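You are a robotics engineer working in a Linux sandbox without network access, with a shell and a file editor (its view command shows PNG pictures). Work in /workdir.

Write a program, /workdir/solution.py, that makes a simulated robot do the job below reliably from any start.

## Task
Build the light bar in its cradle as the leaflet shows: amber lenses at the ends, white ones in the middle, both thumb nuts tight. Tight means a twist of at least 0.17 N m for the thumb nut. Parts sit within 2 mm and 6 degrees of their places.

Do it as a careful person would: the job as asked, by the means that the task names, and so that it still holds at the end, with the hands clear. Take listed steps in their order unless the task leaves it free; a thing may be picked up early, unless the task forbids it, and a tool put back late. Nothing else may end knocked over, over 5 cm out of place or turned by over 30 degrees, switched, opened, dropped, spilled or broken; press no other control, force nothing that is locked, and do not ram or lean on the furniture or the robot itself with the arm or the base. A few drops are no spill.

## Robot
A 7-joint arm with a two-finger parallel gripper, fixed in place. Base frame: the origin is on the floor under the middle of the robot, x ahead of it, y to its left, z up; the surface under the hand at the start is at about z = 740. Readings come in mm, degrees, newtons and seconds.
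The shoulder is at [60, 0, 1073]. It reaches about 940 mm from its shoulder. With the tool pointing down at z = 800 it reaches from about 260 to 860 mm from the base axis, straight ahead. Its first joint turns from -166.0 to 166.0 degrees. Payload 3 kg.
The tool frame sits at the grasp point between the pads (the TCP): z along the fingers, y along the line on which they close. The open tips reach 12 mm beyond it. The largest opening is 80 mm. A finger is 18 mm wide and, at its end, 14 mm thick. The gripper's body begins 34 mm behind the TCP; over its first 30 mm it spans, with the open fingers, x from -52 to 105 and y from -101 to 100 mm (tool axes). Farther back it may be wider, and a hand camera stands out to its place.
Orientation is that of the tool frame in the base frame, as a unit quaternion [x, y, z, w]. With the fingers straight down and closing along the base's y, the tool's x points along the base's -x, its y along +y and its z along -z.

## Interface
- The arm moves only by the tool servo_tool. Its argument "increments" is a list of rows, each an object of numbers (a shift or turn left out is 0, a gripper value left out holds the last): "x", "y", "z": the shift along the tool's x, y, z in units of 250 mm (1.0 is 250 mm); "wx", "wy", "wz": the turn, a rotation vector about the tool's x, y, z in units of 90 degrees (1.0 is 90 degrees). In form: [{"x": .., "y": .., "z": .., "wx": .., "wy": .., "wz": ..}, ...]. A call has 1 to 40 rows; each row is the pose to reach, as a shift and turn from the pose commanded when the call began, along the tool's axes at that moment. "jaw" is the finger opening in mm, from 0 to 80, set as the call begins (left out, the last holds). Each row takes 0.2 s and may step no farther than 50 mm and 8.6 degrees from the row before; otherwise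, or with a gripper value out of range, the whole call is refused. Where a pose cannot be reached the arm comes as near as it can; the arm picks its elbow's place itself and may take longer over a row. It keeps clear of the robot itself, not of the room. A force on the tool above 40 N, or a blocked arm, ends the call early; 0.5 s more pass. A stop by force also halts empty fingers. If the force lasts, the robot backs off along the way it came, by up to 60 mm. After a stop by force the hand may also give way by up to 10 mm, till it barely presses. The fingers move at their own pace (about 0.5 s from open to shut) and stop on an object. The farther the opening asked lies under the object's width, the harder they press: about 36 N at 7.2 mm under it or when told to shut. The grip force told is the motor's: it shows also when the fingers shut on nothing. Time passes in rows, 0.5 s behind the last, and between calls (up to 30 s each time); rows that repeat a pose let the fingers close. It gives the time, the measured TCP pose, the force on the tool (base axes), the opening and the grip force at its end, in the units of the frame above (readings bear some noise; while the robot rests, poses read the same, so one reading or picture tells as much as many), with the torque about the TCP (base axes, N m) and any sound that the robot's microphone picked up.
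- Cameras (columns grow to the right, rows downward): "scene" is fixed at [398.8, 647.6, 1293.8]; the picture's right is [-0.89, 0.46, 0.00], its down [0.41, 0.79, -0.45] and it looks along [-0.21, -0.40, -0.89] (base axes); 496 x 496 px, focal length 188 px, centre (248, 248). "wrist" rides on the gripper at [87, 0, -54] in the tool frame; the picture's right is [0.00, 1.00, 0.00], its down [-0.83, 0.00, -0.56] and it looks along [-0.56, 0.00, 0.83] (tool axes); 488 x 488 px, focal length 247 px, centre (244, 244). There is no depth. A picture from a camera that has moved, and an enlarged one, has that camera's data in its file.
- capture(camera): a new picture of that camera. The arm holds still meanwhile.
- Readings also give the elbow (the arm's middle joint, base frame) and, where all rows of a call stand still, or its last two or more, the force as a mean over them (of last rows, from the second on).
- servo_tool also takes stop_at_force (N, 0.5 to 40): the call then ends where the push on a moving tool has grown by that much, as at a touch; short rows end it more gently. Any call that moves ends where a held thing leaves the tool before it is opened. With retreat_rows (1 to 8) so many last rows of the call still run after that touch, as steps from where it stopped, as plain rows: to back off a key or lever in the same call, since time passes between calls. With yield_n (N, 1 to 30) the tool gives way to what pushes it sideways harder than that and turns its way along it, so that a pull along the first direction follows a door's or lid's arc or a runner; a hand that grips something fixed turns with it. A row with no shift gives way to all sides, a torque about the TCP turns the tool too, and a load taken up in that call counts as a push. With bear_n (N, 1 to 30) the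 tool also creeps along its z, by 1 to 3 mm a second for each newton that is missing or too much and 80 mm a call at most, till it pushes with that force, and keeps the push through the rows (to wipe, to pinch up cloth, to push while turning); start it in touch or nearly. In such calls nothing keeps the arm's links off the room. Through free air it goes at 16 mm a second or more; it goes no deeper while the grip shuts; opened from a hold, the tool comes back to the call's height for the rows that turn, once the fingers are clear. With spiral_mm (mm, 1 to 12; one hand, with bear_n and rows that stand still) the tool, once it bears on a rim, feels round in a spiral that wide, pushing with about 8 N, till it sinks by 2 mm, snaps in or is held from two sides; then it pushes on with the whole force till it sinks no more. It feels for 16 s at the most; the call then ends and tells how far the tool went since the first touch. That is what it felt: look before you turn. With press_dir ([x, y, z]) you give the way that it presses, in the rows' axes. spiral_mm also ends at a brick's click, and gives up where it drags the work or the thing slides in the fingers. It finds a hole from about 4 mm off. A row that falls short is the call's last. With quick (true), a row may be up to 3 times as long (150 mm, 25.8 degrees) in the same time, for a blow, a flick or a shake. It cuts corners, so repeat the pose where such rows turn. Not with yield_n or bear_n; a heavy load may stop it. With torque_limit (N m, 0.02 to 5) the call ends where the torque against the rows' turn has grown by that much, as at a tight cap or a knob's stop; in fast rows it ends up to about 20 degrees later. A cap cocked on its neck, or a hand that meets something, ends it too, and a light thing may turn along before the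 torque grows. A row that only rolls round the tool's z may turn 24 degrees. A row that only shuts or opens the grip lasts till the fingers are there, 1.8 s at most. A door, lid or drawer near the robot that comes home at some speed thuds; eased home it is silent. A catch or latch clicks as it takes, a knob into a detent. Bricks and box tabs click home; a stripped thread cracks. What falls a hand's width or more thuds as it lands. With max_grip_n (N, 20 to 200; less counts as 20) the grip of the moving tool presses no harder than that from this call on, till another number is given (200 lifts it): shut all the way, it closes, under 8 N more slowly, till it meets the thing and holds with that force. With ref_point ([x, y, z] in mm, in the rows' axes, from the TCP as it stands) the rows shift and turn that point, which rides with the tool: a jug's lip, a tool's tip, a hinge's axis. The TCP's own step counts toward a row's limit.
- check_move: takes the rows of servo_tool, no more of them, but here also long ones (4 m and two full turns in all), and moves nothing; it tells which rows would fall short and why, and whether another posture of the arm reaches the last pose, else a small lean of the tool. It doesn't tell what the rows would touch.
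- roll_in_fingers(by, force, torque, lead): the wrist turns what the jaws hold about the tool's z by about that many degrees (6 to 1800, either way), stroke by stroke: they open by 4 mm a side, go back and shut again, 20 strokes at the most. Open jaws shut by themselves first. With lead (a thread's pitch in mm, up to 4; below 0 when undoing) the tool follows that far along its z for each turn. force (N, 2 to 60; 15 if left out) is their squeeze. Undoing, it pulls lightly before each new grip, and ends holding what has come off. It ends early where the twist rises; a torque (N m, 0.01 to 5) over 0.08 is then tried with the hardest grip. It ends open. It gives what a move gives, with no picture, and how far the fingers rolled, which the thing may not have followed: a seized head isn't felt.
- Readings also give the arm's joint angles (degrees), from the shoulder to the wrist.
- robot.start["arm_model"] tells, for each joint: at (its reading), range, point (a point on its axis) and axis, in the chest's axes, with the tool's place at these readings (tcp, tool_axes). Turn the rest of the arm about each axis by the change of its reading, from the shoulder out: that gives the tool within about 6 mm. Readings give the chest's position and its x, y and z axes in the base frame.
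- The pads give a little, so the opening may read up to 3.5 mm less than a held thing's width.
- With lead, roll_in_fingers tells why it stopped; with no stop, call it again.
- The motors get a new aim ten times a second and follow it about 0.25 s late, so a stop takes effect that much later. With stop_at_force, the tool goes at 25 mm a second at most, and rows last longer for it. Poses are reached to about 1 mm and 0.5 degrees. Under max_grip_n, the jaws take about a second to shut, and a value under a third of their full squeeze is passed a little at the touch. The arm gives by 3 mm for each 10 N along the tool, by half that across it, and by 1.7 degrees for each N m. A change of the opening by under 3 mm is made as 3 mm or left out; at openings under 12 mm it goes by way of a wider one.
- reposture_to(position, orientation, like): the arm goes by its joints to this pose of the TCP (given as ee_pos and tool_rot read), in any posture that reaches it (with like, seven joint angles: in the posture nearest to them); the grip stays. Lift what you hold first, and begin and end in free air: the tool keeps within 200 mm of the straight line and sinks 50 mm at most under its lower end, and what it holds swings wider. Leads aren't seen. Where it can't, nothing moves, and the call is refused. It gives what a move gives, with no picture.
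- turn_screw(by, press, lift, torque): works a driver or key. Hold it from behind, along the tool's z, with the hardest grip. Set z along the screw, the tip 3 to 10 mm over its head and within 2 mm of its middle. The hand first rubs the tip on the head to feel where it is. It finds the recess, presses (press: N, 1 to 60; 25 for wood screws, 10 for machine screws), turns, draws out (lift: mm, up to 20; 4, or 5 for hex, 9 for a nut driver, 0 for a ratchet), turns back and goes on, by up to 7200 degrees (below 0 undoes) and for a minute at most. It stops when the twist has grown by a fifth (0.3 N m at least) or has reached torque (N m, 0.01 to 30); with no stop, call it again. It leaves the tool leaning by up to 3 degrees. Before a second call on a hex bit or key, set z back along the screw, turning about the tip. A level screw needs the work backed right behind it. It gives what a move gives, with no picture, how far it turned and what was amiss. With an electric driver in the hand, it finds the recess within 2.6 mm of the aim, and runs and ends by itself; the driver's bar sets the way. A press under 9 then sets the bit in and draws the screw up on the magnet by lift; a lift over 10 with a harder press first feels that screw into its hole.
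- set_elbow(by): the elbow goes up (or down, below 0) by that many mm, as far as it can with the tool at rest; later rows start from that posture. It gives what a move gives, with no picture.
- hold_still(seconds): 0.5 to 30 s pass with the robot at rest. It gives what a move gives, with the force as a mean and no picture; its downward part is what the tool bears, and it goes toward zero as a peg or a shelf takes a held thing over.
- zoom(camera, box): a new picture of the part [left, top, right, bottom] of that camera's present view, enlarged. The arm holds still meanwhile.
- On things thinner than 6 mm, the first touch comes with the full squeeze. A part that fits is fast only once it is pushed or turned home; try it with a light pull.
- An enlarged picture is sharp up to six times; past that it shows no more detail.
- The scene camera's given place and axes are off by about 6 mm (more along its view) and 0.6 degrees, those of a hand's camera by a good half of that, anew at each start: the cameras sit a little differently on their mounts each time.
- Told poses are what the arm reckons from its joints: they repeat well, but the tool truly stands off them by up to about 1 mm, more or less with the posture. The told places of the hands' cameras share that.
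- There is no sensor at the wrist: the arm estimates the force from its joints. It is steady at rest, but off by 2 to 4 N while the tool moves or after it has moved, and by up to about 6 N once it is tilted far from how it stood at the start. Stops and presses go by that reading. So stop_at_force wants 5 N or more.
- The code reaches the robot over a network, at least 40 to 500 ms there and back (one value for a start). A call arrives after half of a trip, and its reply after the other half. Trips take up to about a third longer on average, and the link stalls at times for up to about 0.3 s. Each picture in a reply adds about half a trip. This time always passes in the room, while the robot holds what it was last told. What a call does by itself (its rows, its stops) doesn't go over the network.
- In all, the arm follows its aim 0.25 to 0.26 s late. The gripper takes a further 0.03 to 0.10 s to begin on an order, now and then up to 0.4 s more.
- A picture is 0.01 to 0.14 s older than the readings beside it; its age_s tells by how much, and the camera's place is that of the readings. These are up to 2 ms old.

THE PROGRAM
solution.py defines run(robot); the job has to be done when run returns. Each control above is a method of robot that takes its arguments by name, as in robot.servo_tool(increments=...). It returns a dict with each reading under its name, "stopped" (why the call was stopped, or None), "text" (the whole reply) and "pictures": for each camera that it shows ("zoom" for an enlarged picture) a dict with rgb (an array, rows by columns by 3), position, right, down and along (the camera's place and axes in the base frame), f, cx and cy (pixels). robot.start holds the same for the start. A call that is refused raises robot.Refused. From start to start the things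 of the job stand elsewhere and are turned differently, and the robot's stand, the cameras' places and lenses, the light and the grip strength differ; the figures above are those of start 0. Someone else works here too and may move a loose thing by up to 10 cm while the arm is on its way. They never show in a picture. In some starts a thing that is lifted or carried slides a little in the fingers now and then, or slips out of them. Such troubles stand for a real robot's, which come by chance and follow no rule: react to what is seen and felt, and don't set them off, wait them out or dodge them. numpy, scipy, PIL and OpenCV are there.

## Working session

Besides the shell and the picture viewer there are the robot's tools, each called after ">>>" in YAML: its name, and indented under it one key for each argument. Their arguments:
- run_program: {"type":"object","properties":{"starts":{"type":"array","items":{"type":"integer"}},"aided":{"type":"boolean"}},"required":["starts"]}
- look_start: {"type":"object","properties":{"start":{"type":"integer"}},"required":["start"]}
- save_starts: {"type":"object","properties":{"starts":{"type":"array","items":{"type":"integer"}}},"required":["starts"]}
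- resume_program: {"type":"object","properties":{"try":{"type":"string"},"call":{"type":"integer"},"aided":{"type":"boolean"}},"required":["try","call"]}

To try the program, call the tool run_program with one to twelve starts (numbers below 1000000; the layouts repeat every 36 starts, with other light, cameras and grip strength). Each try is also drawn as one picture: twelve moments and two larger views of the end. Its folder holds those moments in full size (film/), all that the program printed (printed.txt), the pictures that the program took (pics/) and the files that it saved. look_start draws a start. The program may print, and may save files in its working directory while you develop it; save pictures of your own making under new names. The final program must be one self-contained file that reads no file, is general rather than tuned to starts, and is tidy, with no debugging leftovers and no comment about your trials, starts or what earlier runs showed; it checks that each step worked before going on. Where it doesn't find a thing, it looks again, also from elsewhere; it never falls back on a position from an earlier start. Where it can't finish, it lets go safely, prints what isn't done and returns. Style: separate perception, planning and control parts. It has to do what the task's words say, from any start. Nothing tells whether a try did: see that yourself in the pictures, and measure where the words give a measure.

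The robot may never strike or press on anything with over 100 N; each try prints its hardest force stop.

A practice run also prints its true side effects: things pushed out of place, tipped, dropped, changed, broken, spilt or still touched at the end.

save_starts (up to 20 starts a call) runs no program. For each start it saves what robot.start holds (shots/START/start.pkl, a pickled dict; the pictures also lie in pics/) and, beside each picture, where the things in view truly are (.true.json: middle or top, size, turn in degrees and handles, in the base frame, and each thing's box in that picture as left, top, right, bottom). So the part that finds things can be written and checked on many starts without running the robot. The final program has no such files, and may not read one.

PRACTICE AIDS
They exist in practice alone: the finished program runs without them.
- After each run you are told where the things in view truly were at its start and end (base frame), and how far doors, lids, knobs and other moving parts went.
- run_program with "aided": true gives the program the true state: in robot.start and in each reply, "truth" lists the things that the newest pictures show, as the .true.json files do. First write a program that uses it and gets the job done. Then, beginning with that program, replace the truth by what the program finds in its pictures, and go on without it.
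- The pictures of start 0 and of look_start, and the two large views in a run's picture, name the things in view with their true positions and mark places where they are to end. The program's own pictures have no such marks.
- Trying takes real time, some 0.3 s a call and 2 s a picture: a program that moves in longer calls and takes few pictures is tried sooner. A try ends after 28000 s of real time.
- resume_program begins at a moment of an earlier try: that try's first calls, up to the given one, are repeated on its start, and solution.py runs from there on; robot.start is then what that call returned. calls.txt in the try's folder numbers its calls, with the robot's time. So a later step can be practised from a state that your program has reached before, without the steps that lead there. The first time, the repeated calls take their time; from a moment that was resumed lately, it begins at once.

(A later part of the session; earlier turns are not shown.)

```bash
pkill -f t10.py; sleep 25; cat /tmp/bash_jobs.1000/2d80d48844da/stdout; cd /workdir/dev; python3 -m cProfile -s tottime t10.py 20 | head -16 | cut -c1-150
```

```text
0 NOGRASP heat sink r421  NOGRASP driver block r569  NOGRASP LED module at -97 mm r681  NOGRASP LED module at -45 mm r593  NOGRASP LED module at +45 mm r818  NOGRASP LED module at +97 mm r523  NOGRASP reflector at -97 mm r627  NOGRASP reflector at -45 mm r723  NOGRASP reflector at +45 mm r671  NOGRASP reflector at +97 mm r839  NOGRASP amber lens at -97 mm r420  NOGRASP white lens at -45 mm r475  NOGRASP white lens at +45 mm r490  NOGRASP amber lens at +97 mm r706  NOGRASP end block at -137 mm r621  NOGRASP window cover r657 88s 1 NOGRASP heat sink r422  NOGRASP driver block r421  NOGRASP LED module at -97 mm r550  NOGRASP LED module at -45 mm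 r654  NOGRASP LED module at +45 mm r591  NOGRASP LED module at +97 mm r771  NOGRASP reflector at -97 mm r855  NOGRASP reflector at -45 mm r644  NOGRASP reflector at +45 mm r702  NOGRASP reflector at +97 mm r724  NOGRASP amber lens at -97 mm r524  NOGRASP white lens at -45 mm r454  NOGRASP white lens at +45 mm r513  NOGRASP amber lens at +97 mm r626  NOGRASP end block at -137 mm r608  NOGRASP window cover r675 115s 2 NOGRASP heat sink r278  NOGRASP driver block r444  NOGRASP LED module at -97 mm r390  NOGRASP LED module at -45 mm r556  NOGRASP LED module at +45 mm r611  NOGRASP LED module at +97 mm r588  NOGRASP reflector at -97 mm r490  NOGRASP reflector at -45 mm r739  NOGRASP reflector at +45 mm r512  NOGRASP reflector at +97 mm r738  NOGRASP amber lens at -97 mm r499  NOGRASP white lens at -45 mm r430  NOGRASP white lens at +45 mm r533  NOGRASP amber lens at +97 mm r682  NOGRASP end block at -137 mm r581  NOGRASP window cover r531 110s 3 NOGRASP heat sink r344  NOGRASP driver block r484  NOGRASP LED module at -97 mm r464  NOGRASP LED module at -45 mm r435  NOGRASP LED module at +45 mm r629  NOGRASP LED module at +97 mm r529  NOGRASP reflector at -97 mm r524  NOGRASP reflector at -45 mm r768  NOGRASP reflector at +45 mm r644  NOGRASP reflector at +97 mm r802  NOGRASP amber lens at -97 mm r558  NOGRASP white lens at -45 mm r401  NOGRASP white lens at +45 mm r659  NOGRASP amber lens at +97 mm r798  NOGRASP end block at -137 mm r631  NOGRASP window cover r604 99s 4 NOGRASP heat sink r370  NOGRASP driver block r361  NOGRASP LED module at -97 mm r436  NOGRASP LED module at -45 mm r613  NOGRASP LED module at +45 mm r834  NOGRASP LED module at +97 mm r606  NOGRASP reflector at -97 mm r492  NOGRASP reflector at -45 mm r642  NOGRASP reflector at +45 mm r733  NOGRASP reflector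 at +97 mm r525  NOGRASP amber lens at -97 mm r543  NOGRASP white lens at -45 mm r455  NOGRASP white lens at +45 mm r643  NOGRASP amber lens at +97 mm r786  NOGRASP end block at -137 mm r624  NOGRASP window cover r632 118s 5 NOGRASP heat sink r376  NOGRASP driver block r431  NOGRASP LED module at -97 mm r579  NOGRASP LED module at -45 mm r689  NOGRASP LED module at +45 mm r588  NOGRASP LED module at +97 mm r779  NOGRASP reflector at -97 mm r497  NOGRASP reflector at -45 mm r654  NOGRASP reflector at +45 mm r800  NOGRASP reflector at +97 mm r614  NOGRASP amber lens at -97 mm r534  NOGRASP white lens at -45 mm r459  NOGRASP white lens at +45 mm r602  NOGRASP amber lens at +97 mm r691  NOGRASP end block at -137 mm r663  NOGRASP window cover r610 110s 6 NOGRASP heat sink r341  NOGRASP driver block r383  NOGRASP LED module at -97 mm r591  NOGRASP LED module at -45 mm r631  NOGRASP LED module at +45 mm r706  NOGRASP LED module at +97 mm r642  NOGRASP reflector at -97 mm r506  NOGRASP reflector at -45 mm r636  NOGRASP reflector at +45 mm r749  NOGRASP reflector at +97 mm r725  NOGRASP amber lens at -97 mm r344  NOGRASP white lens at -45 mm r493  NOGRASP white lens at +45 mm r631  NOGRASP amber lens at +97 mm r582  NOGRASP end block at -137 mm r270  NOGRASP window cover r543 123s 7 NOGRASP heat sink r358  NOGRASP driver block r499  NOGRASP LED module at -97 mm r415  NOGRASP LED module at -45 mm r658  NOGRASP LED module at +45 mm r797  NOGRASP LED module at +97 mm r579  NOGRASP reflector at -97 mm r536  NOGRASP reflector at -45 mm r739  NOGRASP reflector at +45 mm r592  NOGRASP reflector at +97 mm r514  NOGRASP amber lens at -97 mm r617  NOGRASP white lens at -45 mm r581  NOGRASP white lens at +45 mm r745  NOGRASP amber lens at +97 mm r726  NOGRASP end block at -137 mm r528  NOGRASP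 window cover r618 138s 8 NOGRASP heat sink r282  NOGRASP driver block r457  NOGRASP LED module at -97 mm r441  NOGRASP LED module at -45 mm r527  NOGRASP LED module at +45 mm r606  NOGRASP LED module at +97 mm r656  NOGRASP reflector at -97 mm r472  NOGRASP reflector at -45 mm r822  NOGRASP reflector at +45 mm r621  NOGRASP reflector at +97 mm r735  NOGRASP amber lens at -97 mm r307  NOGRASP white lens at -45 mm r395  NOGRASP white lens at +45 mm r411  NOGRASP amber lens at +97 mm r584  NOGRASP end block at -137 mm r433  NOGRASP window cover r560 112s 9 NOGRASP heat sink r278  NOGRASP driver block r359  NOGRASP LED module at -97 mm r386  NOGRASP LED module at -45 mm r538  NOGRASP LED module at +45 mm r461  NOGRASP LED module at +97 mm r399  NOGRASP reflector at -97 mm r565  NOGRASP reflector at -45 mm r610  NOGRASP reflector at +45 mm r685  NOGRASP reflector at +97 mm r713  NOGRASP amber lens at -97 mm r470  NOGRASP white lens at -45 mm r483  NOGRASP white lens at +45 mm r597  NOGRASP amber lens at +97 mm r701  NOGRASP end block at -137 mm r471  NOGRASP window cover r523 118s 18 NOGRASP heat sink r358  NOGRASP driver block r582  NOGRASP LED module at -97 mm r459  NOGRASP LED module at -45 mm r559  NOGRASP LED module at +45 mm r660  NOGRASP LED module at +97 mm r716  NOGRASP reflector at -97 mm r528  NOGRASP reflector at -45 mm r625  NOGRASP reflector at +45 mm r803  NOGRASP reflector at +97 mm r749  NOGRASP amber lens at -97 mm r472  NOGRASP white lens at -45 mm r507  NOGRASP white lens at +45 mm r621  NOGRASP amber lens at +97 mm r757  NOGRASP end block at -137 mm r500  NOGRASP window cover r648 88s 19 NOGRASP heat sink r294  NOGRASP driver block r404  NOGRASP LED module at -97 mm r613  NOGRASP LED module at -45 mm r619  NOGRASP LED module at +45 mm r843  NOGRASP LED module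 at +97 mm r559  NOGRASP reflector at -97 mm r439  NOGRASP reflector at -45 mm r657  NOGRASP reflector at +45 mm r501  NOGRASP reflector at +97 mm r619  NOGRASP amber lens at -97 mm r449  NOGRASP white lens at -45 mm r345  NOGRASP white lens at +45 mm r462  NOGRASP amber lens at +97 mm r585  NOGRASP end block at -137 mm r372  NOGRASP window cover r549 118s 20 NOGRASP heat sink r295  NOGRASP driver block r368  NOGRASP LED module at -97 mm r652  NOGRASP LED module at -45 mm r449  NOGRASP LED module at +45 mm r638  NOGRASP LED module at +97 mm r704  NOGRASP reflector at -97 mm r578  NOGRASP reflector at -45 mm r593  NOGRASP reflector at +45 mm r770  NOGRASP reflector at +97 mm r815  NOGRASP amber lens at -97 mm r460  NOGRASP white lens at -45 mm r278  NOGRASP white lens at +45 mm r429  NOGRASP amber lens at +97 mm r551  NOGRASP end block at -137 mm r566  NOGRASP window cover r619 101s 21 NOGRASP heat sink r326  NOGRASP driver block r415  NOGRASP LED module at -97 mm r540  NOGRASP LED module at -45 mm r209  NOGRASP LED module at +45 mm r476  NOGRASP LED module at +97 mm r691  NOGRASP reflector at -97 mm r367  NOGRASP reflector at -45 mm r579  NOGRASP reflector at +45 mm r553  NOGRASP reflector at +97 mm r467  NOGRASP amber lens at -97 mm r638  NOGRASP white lens at -45 mm r488  NOGRASP white lens at +45 mm r373  NOGRASP amber lens at +97 mm r551  NOGRASP end block at -137 mm r313  NOGRASP window cover r577 142s 22 NOGRASP heat sink r333  NOGRASP driver block r313  NOGRASP LED module at -97 mm r465  NOGRASP LED module at -45 mm r615  NOGRASP LED module at +45 mm r687  NOGRASP LED module at +97 mm r789  NOGRASP reflector at -97 mm r564  NOGRASP reflector at -45 mm r719  NOGRASP reflector at +45 mm r567  NOGRASP reflector at +97 mm r731  NOGRASP amber lens at -97 mm r308  NOGRASP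 white lens at -45 mm r422  NOGRASP white lens at +45 mm r452  NOGRASP amber lens at +97 mm r639  NOGRASP end block at -137 mm r645  NOGRASP window cover r552 107s 23 NOGRASP heat sink r283  NOGRASP driver block r346  NOGRASP LED module at -97 mm r394  NOGRASP LED module at -45 mm r539  NOGRASP LED module at +45 mm r590  NOGRASP LED module at +97 mm r720  NOGRASP reflector at -97 mm r484  NOGRASP reflector at -45 mm r590  NOGRASP reflector at +45 mm r733  NOGRASP reflector at +97 mm r661  NOGRASP amber lens at -97 mm r386  NOGRASP white lens at -45 mm r504  NOGRASP white lens at +45 mm r567  NOGRASP amber lens at +97 mm r656  NOGRASP end block at -137 mm r449  NOGRASP window cover r531 119s 24 NOGRASP heat sink r388  NOGRASP driver block r350  NOGRASP LED module at -97 mm r538  NOGRASP LED module at -45 mm r614  NOGRASP LED module at +45 mm r757  NOGRASP LED module at +97 mm r769  NOGRASP reflector at -97 mm r568  NOGRASP reflector at -45 mm r748  NOGRASP reflector at +45 mm r679  NOGRASP reflector at +97 mm r684  NOGRASP amber lens at -97 mm r470  NOGRASP white lens at -45 mm r378  NOGRASP white lens at +45 mm r555  NOGRASP amber lens at +97 mm r776  NOGRASP end block at -137 mm r470  NOGRASP window cover r647 123s 25 NOGRASP heat sink r288  NOGRASP driver block r381  NOGRASP LED module at -97 mm r338  NOGRASP LED module at -45 mm r722  NOGRASP LED module at +45 mm r519  NOGRASP LED module at +97 mm r640  NOGRASP reflector at -97 mm r592  NOGRASP reflector at -45 mm r491  NOGRASP reflector at +45 mm r713  NOGRASP reflector at +97 mm r431  NOGRASP amber lens at -97 mm r471  NOGRASP white lens at -45 mm r308  NOGRASP white lens at +45 mm r613  NOGRASP amber lens at +97 mm r482  NOGRASP end block at -137 mm r692  NOGRASP window cover r540 147s 26 NOGRASP heat sink r394  NOGRASP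 driver block r310  NOGRASP LED module at -97 mm r631  NOGRASP LED module at -45 mm r803  NOGRASP LED module at +45 mm r586  NOGRASP LED module at +97 mm r780  NOGRASP reflector at -97 mm r533  NOGRASP reflector at -45 mm r755  NOGRASP reflector at +45 mm r491  NOGRASP reflector at +97 mm r738  NOGRASP amber lens at -97 mm r605  NOGRASP white lens at -45 mm r408  NOGRASP white lens at +45 mm r537  NOGRASP amber lens at +97 mm r677  NOGRASP end block at -137 mm r607  NOGRASP window cover r598 120s 
18 [ 61.56 105.31  -5.91] -109.29577035689987 69.10988216722433 2
None None
window cover None
22 [-87.77  73.25  -6.3 ] 137.62916740095687 90.36293846985046 2
None None
window cover None
[630 p221] !! DROP end block 6 {'([231.0, 20.0, 12.0], -112.0, 0)', '([-100.0, 3.0, 70.0], -139.0, 90)'}
[656 p231] !! seek [562.6 234.1] None
[702 p244] !! DROP end block 0 {'([-100.0, 3.0, 70.0], 136.0, 90)', '([-137.0, -1.0, 42.0], -90.0, 0)'}
[791 p306] !! seek [ 653.93 -117.05] None
[803 p309] !! seek [ 781.93 -101.05] None
[815 p312] !! seek [ 342.13 -327.45] None
[826 p315] !! seek [ 342.13 -381.45] None
[837 p318] !! seek [ 339.11 -149.39] None
[849 p321] !! seek [339.11 -13.39] None
[861 p324] !! seek [340.24  88.34] None
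[873 p327] !! seek [338.24 184.34] None
[885 p330] !! seek [343.29 240.43] None
[897 p333] !! seek [341.29 422.43] None
[909 p336] !! seek [344.04 334.53] None
[921 p339] !! seek [496.19 158.04] None
[933 p342] !! seek [500.19 140.04] None
[945 p345] !! seek [562.23 100.09] None
[957 p348] !! seek [561.72 240.09] None
[969 p351] !! seek [562.74 -39.91] None
[1152, 8032, 1088, 3840, 1776, 1776, 7936, 1660, 960] [np.float64(56.0), np.float64(44.0), np.float64(40.0), np.float64(42.0), np.float64(42.0), np.fl
20 | NOGRASP heat sink r295 | NOGRASP driver block r368 | NOGRASP LED module at -97 mm r652 | NOGRASP LED module at -45 mm r449 | NOGRASP LED module a
         123147215 function calls (123129474 primitive calls) in 152.178 seconds

   Ordered by: internal time

   ncalls  tottime  percall  cumtime  percall filename:lineno(function)
  4644248   23.351    0.000   23.351    0.000 {Rodrigues}
   505518   22.889    0.000   54.441    0.000 sol_dev.py:1170(forward)
  1936257   16.086    0.000   16.086    0.000 {method 'reduce' of 'numpy.ufunc' objects}
  4130157   13.614    0.000   14.188    0.000 sol_dev.py:56(transform)
    75815    8.867    0.000   94.435    0.001 sol_dev.py:1203(_solve)
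   276742    7.164    0.000   24.092    0.000 sol_dev.py:1105(box_clearance)
   848409    5.936    0.000    8.336    0.000 _index_tricks_impl.py:344(__getitem__)
    89652    4.167    0.000   30.543    0.000 sol_dev.py:1268(clearance)
   386463    3.981    0.000   13.920    0.000 numeric.py:1556(cross)
```

View /workdir/view/a.png

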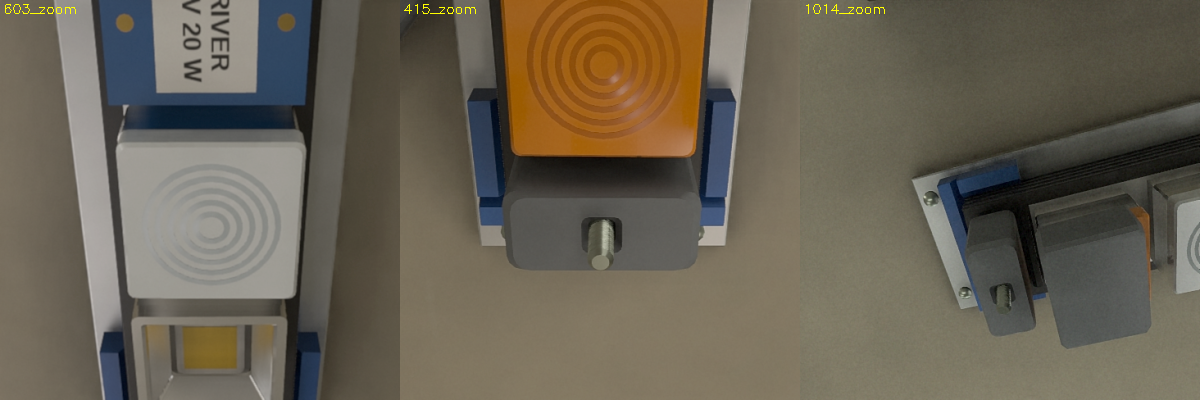

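```bash
cd /workdir && wc -l src/*.py && cat src/50_kin.py
```

```text
    90 src/00_head.py
   110 src/10_shape.py
   190 src/20_parts.py
   141 src/30_match.py
   211 src/35_find.py
   113 src/36_stray.py
    44 src/38_calib.py
   186 src/40_bench.py
   132 src/50_kin.py
   349 src/55_plan.py
   115 src/70_arm.py
   436 src/80_build.py
  2117 total

# ======================================================================================
# Planning
# ======================================================================================

SWINGS = 0, 15, -15, 30, -30  # of the elbow, from upright
# Boxes are (x0, x1, y0, y1, z0, z1). Those of the hand are one half of it, in the tool frame.
BODY_BOXES = np.array([(-24, 24, 0, 101, -64, -34), (-52, 34, 0, 101, -110, -48),
                       (-52, 34, 0, 104, -110, -64), (34, 107, 0, 48, -110, -36),
                       (-75, 75, 0, 75, -330, -110)])
BODY_POINTS = np.array([point for box in BODY_BOXES for point in itertools.product(
    np.linspace(*box[:2], 4), np.linspace(-box[3], box[3], 7), box[4:])])
WRIST_RADIUS = 68
# The bench stands in a corner. Seen from its cradle: side wall, back wall and window sill.
WALL_BOXES = np.array([(585, 2000, -2000, 2000, -2000, 2000), (-2000, 2000, 465, 2000, -2000, 2000),
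                       (528, 2000, -2000, -192, -2000, 2000)])
FREE_X, FREE_Y = 350, -100  # the hand can turn freely up to this x, and from this y on


def box_clearance(boxes, points):
    """Least distance from the points to the boxes; below zero inside."""
    beyond = np.maximum(boxes[:, None, ::2] - points, points - boxes[:, None, 1::2])
    distances = np.linalg.norm(np.maximum(beyond, 0), axis=2) + np.minimum(beyond.max(2), 0)
    return float(distances.min(initial=50.0))


def tool_pose(position, yaw, tilt=0.0, side=0.0):
    """The tool pointing down. At yaw 0 the camera is on the -x side.

    Tilt lifts the camera; side lifts one finger above the other.
    """
    return pose(*position, yaw=yaw) @ pose(roll=side) @ pose(pitch=180 + tilt)


def tool_leans(tool):
    """The tilt and the side of a tool pose."""
    x, y, z = tool[2, :3]
    return np.degrees(np.arctan2([x, y], [-z, np.hypot(x, z)]))


class Kinematics:
    """The arm's own model, used to choose postures that stay clear of joint limits and walls."""

    def __init__(self, start):
        model = start["arm_model"]
        chest = pose(*start["chest position"])
        chest[:3, :3] = np.transpose(start["chest axes"])
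        self.zero = np.array(model["at"], float)
        self.low, self.high = np.array(model["range"], float).T
        self.points = transform(chest, model["point"])
        self.axes = np.array(model["axis"]) @ chest[:3, :3].T
        tool = pose(*model["tcp"])
        tool[:3, :3] = np.transpose(model["tool_axes"])
        self.tool = chest @ tool
        self.shoulder, elbow, wrist = self.points[[0, 3, 5]]
        self.stretch = np.linalg.norm(elbow - self.shoulder) + np.linalg.norm(wrist - elbow)
        self.wrist = transform(inverse(self.tool), wrist)
        self.room = pose(1500, 1500)  # the cradle's frame, once it is found

    def polar(self, frame):
        """Distance and bearing from the shoulder, seen from above."""
        x, y = frame[:2, 3] - self.shoulder[:2]
        return float(np.hypot(x, y)), float(np.degrees(np.arctan2(y, x)))

    def place(self, distance, bearing, z):
        x, y, _ = self.shoulder + rotation([0, 0, bearing])[:, 0] * distance
        return np.array([x, y, z])

    def overhead(self, tool, z):
        """A pose taken to this height, and a little outward where the robot's own body is near."""
        distance, bearing = self.polar(tool)
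        return pose(*self.place(max(distance, 320), bearing, z) - tool[:3, 3]) @ tool

    def off_wall(self, tool):
        """A pose taken as far from the side wall as the hand needs to turn."""
        x, y, _ = transform(inverse(self.room), tool[:3, 3])
        shift = self.room[:3, :2] @ (FREE_X - x, max(FREE_Y - y, 0))
        return pose(*shift) @ tool if x > FREE_X + 1 else tool

    def wrist_turn(self, tool):
        """Roughly what the last joint reads at this pose."""
        middle = (self.low[6] + self.high[6]) / 2
        return middle + wrap(self.polar(tool)[1] - heading(tool) - middle)

    def forward(self, joints):
        moved, points, axes = np.eye(4), [], []
        for point, axis, angle in zip(self.points, self.axes, joints - self.zero):
            points.append(transform(moved, point))
            axes.append(moved[:3, :3] @ axis)
            moved[:3, :3] = moved[:3, :3] @ rotation(axis * angle)
            moved[:3, 3] = points[-1] - moved[:3, :3] @ point
        return moved @ self.tool, np.array(points), np.array(axes)

    def wrist_points(self, joints):
        _, points, axes = self.forward(joints)
        return points[5] + np.outer((-65, 0, 65), axes[5])

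    def wall_room(self, points):
        return box_clearance(WALL_BOXES, transform(inverse(self.room), points))

    def posture(self, tool, swings=SWINGS):
        """Joint angles for a pose, with the elbow as upright as may be; None if out of reach."""
        x, y, z = transform(inverse(tool), self.shoulder)
        if np.hypot(np.hypot(x, y) - np.hypot(*self.wrist[:2]), z - self.wrist[2]) > self.stretch:
            return None
        if self.wall_room(transform(tool, BODY_POINTS)) < 0:
            return None
        margin = np.array([3, 3, 3, 1, 3, 3, 4])
        for swing in swings:
            joints = self._solve(tool, swing)
            if joints is None:
                return None
            if (joints > self.low + margin).all() and (joints < self.high - margin).all():
                clear = self.wall_room(self.wrist_points(joints)) > WRIST_RADIUS
                return joints if clear and joints[3] > 34 else None
        return None

    def _solve(self, tool, swing):
        joints = np.array([self.polar(tool)[1] - swing, 25, swing, 120, 0, 35,
                           self.wrist_turn(tool)])
        free = [0, 1, 3, 4, 5, 6]
        for _ in range(30):
            reached, points, axes = self.forward(joints)
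            turn = cv2.Rodrigues(tool[:3, :3] @ reached[:3, :3].T)[0].ravel()
            error = np.r_[tool[:3, 3] - reached[:3, 3], 300 * turn]
            if np.linalg.norm(error) < 0.3:
                return joints
            jacobian = np.c_[np.cross(axes, reached[:3, 3] - points), 300 * axes][free].T
            step = np.linalg.solve(jacobian.T @ jacobian + 25 * np.eye(6), jacobian.T @ error)
            joints[free] += np.degrees(step) * min(1, 0.35 / abs(step).max())
        return None
```

```bash
cd /workdir && cat src/55_plan.py
```

```text
@dataclass(eq=False)
class Step:
    """Put a part at x and z on the bar. It meets its first guide at entry above that seat."""
    kind: Kind
    x: float
    z: float
    entry: float
    base: "Step | None" = None

    def __str__(self):
        return self.kind.name + (f" at {self.x:+.0f} mm" if self.x else "")


def leaflet_steps():
    modules = [Step(MODULE, x, 24, 7) for x in SPOTS_X]
    reflectors = [Step(REFLECTOR, module.x, 34, 4, module) for module in modules]
    colours = AMBER_LENS, WHITE_LENS, WHITE_LENS, AMBER_LENS
    return [Step(SINK, 0, 0, 12), Step(DRIVER, 0, 24, 7), *modules, *reflectors,
            *(Step(kind, base.x, 46, 5, base) for kind, base in zip(colours, reflectors)),
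            *(Step(BLOCK, end * STUD_X, 24, STUD_TOP - 24) for end in ENDS), Step(COVER, 0, 25, 34),
            *(Step(NUT, end * STUD_X, 62, STUD_TOP - 62) for end in ENDS)]


def is_home(kind, offset):
    """Whether a part with this offset from its seat is in; a nut need only rest on its thread."""
    if offset is None or gap(offset, pose()) > 2.5 or offset[2, 3] < -2.5:
        return False
    highest = corners(Part(kind, offset))[:4, 2].max()
    return highest < THREAD + 2 if kind is NUT else highest < 2.8 and abs(heading(offset)) < 5


def slid_past_thread(kind, offset):
    """Whether this is a nut that went down its stud unturned, as it does the wrong way up."""
    return kind is NUT and offset[2, 3] < THREAD / 2


def cloud_of(parts, near=None):
    cloud = np.concatenate([transform(part.pose, surface_points(part.kind)) for part in parts])
    return cloud if near is None else cloud[np.hypot(*(cloud[:, :2] - near[:2, 3]).T) < 330]


def finger_boxes(opening):
    inner = opening / 2
    return np.array([(-9, 9, inner, inner + 14.5, -6, TIP_REACH),
                     (-10, 10, inner + 3, inner + 22, -14, -6),
                     (-11, 11, inner + 3, inner + 28, -35, -14)])


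def clearance(tool, opening, cloud):
    """Room around the hand. Its body, known less exactly than the fingers, needs 2 mm more."""
    points = transform(inverse(tool), cloud)
    points[:, 1] = abs(points[:, 1])
    points = points[(abs(points[:, 0]) < 135) & (points[:, 1] < 135) & (points[:, 2] < 40)]
    body = min(box_clearance(BODY_BOXES, points[points[:, 2] < -5]),
               transform(tool, BODY_POINTS)[:, 2].min() - TABLE_Z)
    return min(body - 2, box_clearance(finger_boxes(opening), points[abs(points[:, 0]) < 35]))


def reachable(kinematics, tool, cloud, swings=SWINGS):
    """Whether the arm can come down to this pose from above, with its wrist clear of things."""
    joints = kinematics.posture(raised(tool, -3), swings)
    if joints is None or kinematics.posture(raised(tool, 75), swings) is None:
        return False
    wrist = kinematics.wrist_points(joints)
    return min(wrist[:, 2].min() - TABLE_Z, cdist(wrist, cloud).min(initial=np.inf)) > WRIST_RADIUS


def lifted_clear(tools, opening, cloud, room):
    """The least lift that leaves this much room around the hand at all of these poses."""
    lift = 0
    while lift < 300 and any(clearance(raised(tool, lift), opening, cloud) < room for tool in tools):
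        lift += 10
    return lift


@dataclass
class Grasp:
    """A way to take a part. An awkward one only serves to move it to a better spot."""
    tool: np.ndarray
    width: float
    awkward: bool
    cost: float
    opening: float = 0.0


def tip_corners(width):
    """The inner corners of the finger tips when shut on this width, then the outer ones when open."""
    return ring_corners([ring(9, width / 2 + out, TIP_REACH) for out in (0, 21)]).reshape(-1, 3)


def grasp_effort(kind, turn, tilt, side, shift, lift):
    """Least for an upright hand that closes across the bar, in the middle of the part."""
    skew = 0 if kind is NUT else abs(wrap(turn, 90))
    lengthwise = kind.long and turn % 180 > 0
    narrow = kind.size[turn % 180 in (75, 90, 105)] < 30
    if shift and (skew > 15 or narrow or lengthwise) or lengthwise and (side or abs(tilt) > 20):
        return np.inf
    return (abs(tilt) + 8 * (tilt < 0) + 4 * abs(side) + abs(shift) + 1.2 * lift + 35 * lengthwise
            + 25 * bool(turn % kind.symmetry) + {0: 0, 15: 35, 30: 55, 45: 40}[skew])


@cache
def grasp_options(kind):
    """All ways to take a part, in its own frame, easiest first.

    The cover can also be taken through its middle windows, by the bridge between them.
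    """
    points, options = surface_points(kind), []
    wall = kind.size[2] - 4 * (kind is MODULE)
    turns = range(0, 360, {SINK: 180, COVER: 90}.get(kind, 15))
    sides = (0, 4, -4, 9, -9, 16, -16) + (2, -2) * kind.long
    for turn, shift in itertools.product(turns, (0, 8, -8)):
        frame = pose(yaw=turn) @ pose(shift)
        local = abs(transform(inverse(frame), points))
        width = BRIDGE if kind is COVER and turn % 180 else 2 * local[local[:, 0] < 12, 1].max()
        tips = tip_corners(width)
        for tilt, side, lift in itertools.product((0, 10, -10, 20, -20, 30, -30, 40), sides,
                                                  (0, 4, 7, 10)):
            cost = grasp_effort(kind, turn, tilt, side, shift, lift)
            tool = frame @ tool_pose((0, 0, 0), 0, tilt, side) @ pose(z=-5)
            heights = transform(tool, tips)[:, 2]
            lift += max(kind.grip_z - tool[2, 3], 1.7 - heights.min())
            if cost < np.inf and lift + heights[:4].reshape(2, 2).min(1).max() < wall - 3.5:
                square = kind is NUT or turn % (180 if kind.long else 90) == 0
                handy = square and -10 <= tilt <= 20 and abs(side) < 7
                options.append(Grasp(raised(tool, lift), width, not handy, cost))
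    return sorted(options, key=lambda option: option.cost)


@cache
def rolling_options(kind, stance):
    """All ways to take a toppled part, first those that can roll it a quarter towards upright."""
    options = []
    for turn in range(0, 360, 90):
        frame = kind.sides[stance] @ pose(yaw=turn)
        local = transform(inverse(frame), surface_points(kind))
        half_length, half_width, height = local.max(0)
        wall = local[local[:, 1] > half_width - 0.5]
        for tilt, shift, z in itertools.product((-30, -25, -20, -10, 0, 30, 40, 45, 50, 55),
                                                (-1, 0, 1), np.arange(2, height - 7, 8)):
            tool = tool_pose((shift * (half_length - 5), 0, z), 0, tilt)
            tool = tool @ pose(9 * np.sign(tilt), 0, -TIP_REACH)
            touching = (abs(transform(inverse(tool), wall)[:, ::2] - (0, 3)) < 9).all(1).sum()
            if touching > 2 and box_clearance(BODY_BOXES, transform(inverse(tool), local)) > 4:
                cost = 4 * best_rest(kind, inverse(frame @ tool))[0] + 150 / touching
                options.append(Grasp(frame @ tool, 2 * half_width, True, cost))
    return sorted(options, key=lambda option: option.cost)


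def ways_to_take(part):
    return rolling_options(part.kind, part.stance) if part.stance else grasp_options(part.kind)


def plan_grasp(kinematics, part, cloud, now, failed=(), loyalty=0):
    """The easiest grasp within reach: roomy, near the present pose, and unlike those that failed.

    Loyalty is what it costs to turn the hand from how it stands now.
    """
    best = None
    for option in ways_to_take(part):
        if best and option.cost + 50 / 7 >= best.cost:
            break
        tool = part.pose @ option.tool
        lift = max(0, TABLE_Z + 1.2 - transform(tool, tip_corners(option.width))[:, 2].min())
        if lift > 2.5:
            continue
        tool = raised(tool, lift)
        cost = option.cost + 0.02 * abs(kinematics.wrist_turn(tool) - kinematics.wrist_turn(now))
        cost += loyalty * (angle_between(tool, now) > 6) + part.astray * abs(tool_leans(tool)).sum() / 2
        cost += 30 * sum(gap(tool, other) < 20 and angle_between(tool, other) < 8 for other in failed)
        for slack in 7, 3.5:
            opening = option.width + 2 * slack
            room = min(clearance(tool, opening, cloud), slack)
            if room > 0.5 and not (best and best.cost <= cost + 50 / room):
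                if reachable(kinematics, tool, cloud):
                    best = Grasp(tool, option.width, option.awkward, cost + 50 / room, opening)
            if not -3 < room < slack:
                break
    return best


def plan_descent(part, tool):
    """Tool poses that bring the open fingers down along the part's sides, slowly at the end."""
    across = part.pose[:3, np.argmax(abs(tool[:3, 1] @ part.pose[:3, :3]))]
    upward = unit(np.array([0, 0, 1]) - across[2] * across)
    poses = [pose(*upward * height) @ tool for height in (34, 4, 2, 0)]
    return [raised(poses[0], 10), *poses]


def squared(kind, held, opening):
    """A held part's pose, turned flat against the pads if the opening shows that it has done so."""
    across = held[1, :2]
    sides = [axis for axis in (0, 1)
             if abs(opening - kind.size[axis]) < 1.5 and abs(across[axis]) > 0.3]
    if kind is NUT or not sides:
        return held
    axis = max(sides, key=lambda side: abs(across[side]))
    return held @ pose(yaw=wrap(np.degrees(np.arctan2(across[1], across[0])) - 90 * axis, 180))


def plan_placing(kinematics, step, seat, held, opening, cloud):
    """The held part's frame, renamed by its symmetry so that the hand fits; None if it cannot.

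    The camera is best kept over the middle of the bar, away from the studs.
    """
    options = []
    for turn in np.arange(0, 360, step.kind.symmetry):
        tool = seat @ inverse(held @ pose(yaw=turn))
        room = clearance(raised(tool, 2), opening + 2, cloud)
        outward = np.sign(step.x + 1) * (inverse(seat) @ tool)[0, 0]
        if room > 0 and (abs(tool_leans(tool)) < (25, 7)).all():
            options.append((min(room, 3) - outward, turn, tool))
    for _, turn, tool in sorted(options, key=lambda option: -option[0]):
        if reachable(kinematics, tool, cloud):
            return held @ pose(yaw=turn)
    return None


def setting_down(kind, held, spot):
    """The tool pose that gives a held part this pose on the table, as far as the hand can lean."""
    tool = spot @ inverse(held)
    leans, outline = np.clip(tool_leans(tool), (-38, -16), (58, 16)), corners(Part(kind, held))
    for share in np.linspace(1, 0.4, 10):
        tool = tool_pose(tool[:3, 3], heading(tool), *leans * share)
        part, tips, body = (transform(tool, points)[:, 2].min()
                            for points in (outline, tip_corners(0), BODY_POINTS))
        if part < min(tips, body - 5):
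            break
    return raised(tool, TABLE_Z - min(part, tips, body - 5))


def best_rest(kind, held):
    """The most upright way to lay a held part down so that it stays: (cost, pose over the spot)."""
    options = []
    for side in kind.sides:
        *footprint, height = abs(side[:3, :3].T) @ kind.size
        tipping = min(0.75 * np.degrees(np.arctan2(min(footprint), height)), 35)
        reached = setting_down(kind, held, raised(inverse(side), TABLE_Z)) @ held
        fall = corners(Part(kind, reached))[:, 2].min() - TABLE_Z
        options.append((lean(side) + 90 * (lean(reached @ side) / tipping) ** 2 + 10 * fall,
                        inverse(side)))
    return min(options, key=lambda option: option[0])


def plan_parking(kinematics, bench, kind, held, tool):
    """A pose on free table by the cradle in which a held part can be left, to be taken anew."""
    cloud, (_, rest) = cloud_of(bench.everything()), best_rest(kind, held)
    half_x, half_y = np.array(kind.size[:2]) / 2 + (10 if kind.long else 22)
    footprint = np.array([(-half_x, half_x, -half_y, half_y, -5, 80)])
    grip, options = raised(setting_down(kind, held, raised(rest, TABLE_Z)), -TABLE_Z), []
    for x, y, yaw in itertools.product(range(-450, FREE_X + 1, 25), range(-160, 161, 20),
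                                       range(0, 360, 180 if kind.long else 45)):
        spot = bench.cradle.pose @ pose(x, y, yaw=yaw)
        if kind.long or 340 < kinematics.polar(spot)[0] < 720:
            roll = abs(kinematics.wrist_turn(spot @ grip) - kinematics.wrist_turn(tool))
            options.append((gap(spot, tool) + roll, spot))
    options.sort(key=lambda option: option[0])

    def effort(spot):
        grasp = plan_grasp(kinematics, Part(kind, spot @ rest), cloud, spot @ grip)
        return grasp.cost + gap(spot, tool) / 50 if grasp else np.inf

    for lift, swings in (1, [0]), (11, SWINGS), (31, SWINGS):
        rated = []
        for stride in 1, 7, 31:
            free = (spot for _, spot in options[::stride]
                    if box_clearance(footprint, transform(inverse(spot), cloud)) > 0
                    and clearance(raised(spot @ grip, lift), 70, cloud) > 3
                    and reachable(kinematics, raised(spot @ grip, lift), cloud, swings))
            rated += [(effort(spot), spot) for spot in itertools.islice(free, 20)]
            if any(cost < ways_to_take(Part(kind, rest))[0].cost + 70 for cost, _ in rated):
                break
        if rated:
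            return min(rated, key=lambda option: option[0])[1] @ rest
    return None


def bend(kinematics, start, goal):
    """A path of tool poses that bends around the robot and keeps within the wrist's range."""
    first, last = (np.array([*kinematics.polar(tool), tool[2, 3], kinematics.wrist_turn(tool),
                             *tool_leans(tool)]) for tool in (start, goal))
    _, sweep, _, roll, *leans = last - first
    count = int(max(gap(start, goal) / 30, np.linalg.norm([sweep - roll, *leans]) / 7.4)) + 2
    return [tool_pose(kinematics.place(distance, bearing, z), bearing - wrist, tilt, side)
            for distance, bearing, z, wrist, tilt, side in np.linspace(first, last, count)]


def route(kinematics, start, goal):
    """A path of tool poses on which the hand does its turning away from the wall."""
    stops, path = [start, kinematics.off_wall(start), kinematics.off_wall(goal), goal], [start]
    for here, there in zip(stops, stops[1:]):
        path += [] if here is there else bend(kinematics, here, there)[1:]
    return path


def routes_over_table(kinematics, start, goal, kind, cloud):
    """Routes with their costs, cheapest first: short, and over bare table rather than the work."""
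    things, options = cKDTree(cloud[:, :2]), []
    detours = [] if kind.long else itertools.product((95, 150), range(0, 360, 20))
    for reach, way in (0, 0), *detours:
        via = pose(*rotation([0, 0, way])[:, 0] * reach) @ goal
        if reach and not (320 < kinematics.polar(via)[0] < 720 and kinematics.off_wall(via) is via):
            continue
        path = route(kinematics, start, via) + route(kinematics, via, goal)[1:] * bool(reach)
        points = np.array([tool[:2, 3] for tool in path])
        exposed = ramp(things.query(points[1:])[0], kind.radius + 15, kind.radius - 10)
        options.append((np.linalg.norm(np.diff(points, axis=0), axis=1) @ (1 + 4 * exposed), path))
    return sorted(options, key=lambda option: option[0])


def plan_carry(kinematics, start, goal, kind, held, cloud):
    """A low route on which the held part and the hand pass just clear of what stands below."""
    best, best_cost = None, np.inf
    for cost, path in routes_over_table(kinematics, start, goal, kind, cloud):
        if cost > best_cost:
            break
        heights = []
        for tool in path:
            lowest = min(corners(Part(kind, tool @ held))[:, 2].min(), tool[2, 3] - 15)
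            flat = Part(kind, tool @ held).floor
            below = (abs(transform(inverse(flat), cloud)[:, :2]) < np.array(kind.size[:2]) / 2 + 25)
            lift = cloud[below.all(1), 2].max(initial=TABLE_Z + 35) + 16 + 14 * kind.long - lowest
            heights.append(tool[2, 3] + lift + lifted_clear([raised(tool, lift)], 60, cloud, 8))
        heights[-1] = max(heights[-1], goal[2, 3])
        heights = ndimage.grey_dilation(heights, structure=[-40, -20, 0, 0, 0, -20, -40],
                                        mode="nearest")
        path = [raised(tool, z - tool[2, 3]) for tool, z in zip(path, heights)]
        cost += 4 * (heights.max() - heights[-1])
        cost += 300 * sum(kinematics.posture(tool) is None for tool in path[1::3])
        if cost < best_cost:
            best, best_cost = path, cost
    return best + [goal]


def plan_entry(step, seat, held, wobble):
    """Tool poses that lower a part into its seat: slowly at both ends, wobbling at the first."""
    if wobble:
        sway = (0, 0, 0.5) if step.kind.long else (wobble, wobble, 0)
        phases = np.arange(12) * np.pi / 3
        start = [pose(sway[0] * np.cos(phase), sway[1] * np.sin(phase), height,
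                      yaw=sway[2] * np.sin(phase))
                 for phase, height in zip(phases, step.entry + np.linspace(1, -3, 12))]
    else:
        start = [pose(z=step.entry + height) for height in (1, -1, -3)]
    finish = [pose(z=height) for height in (5, 3, 1, -1, -3) if height < step.entry - 3]
    offsets = [pose(z=step.entry + 15), pose(z=step.entry + 3), *start, *finish]
    return [seat @ offset @ inverse(held) for offset in offsets]
```

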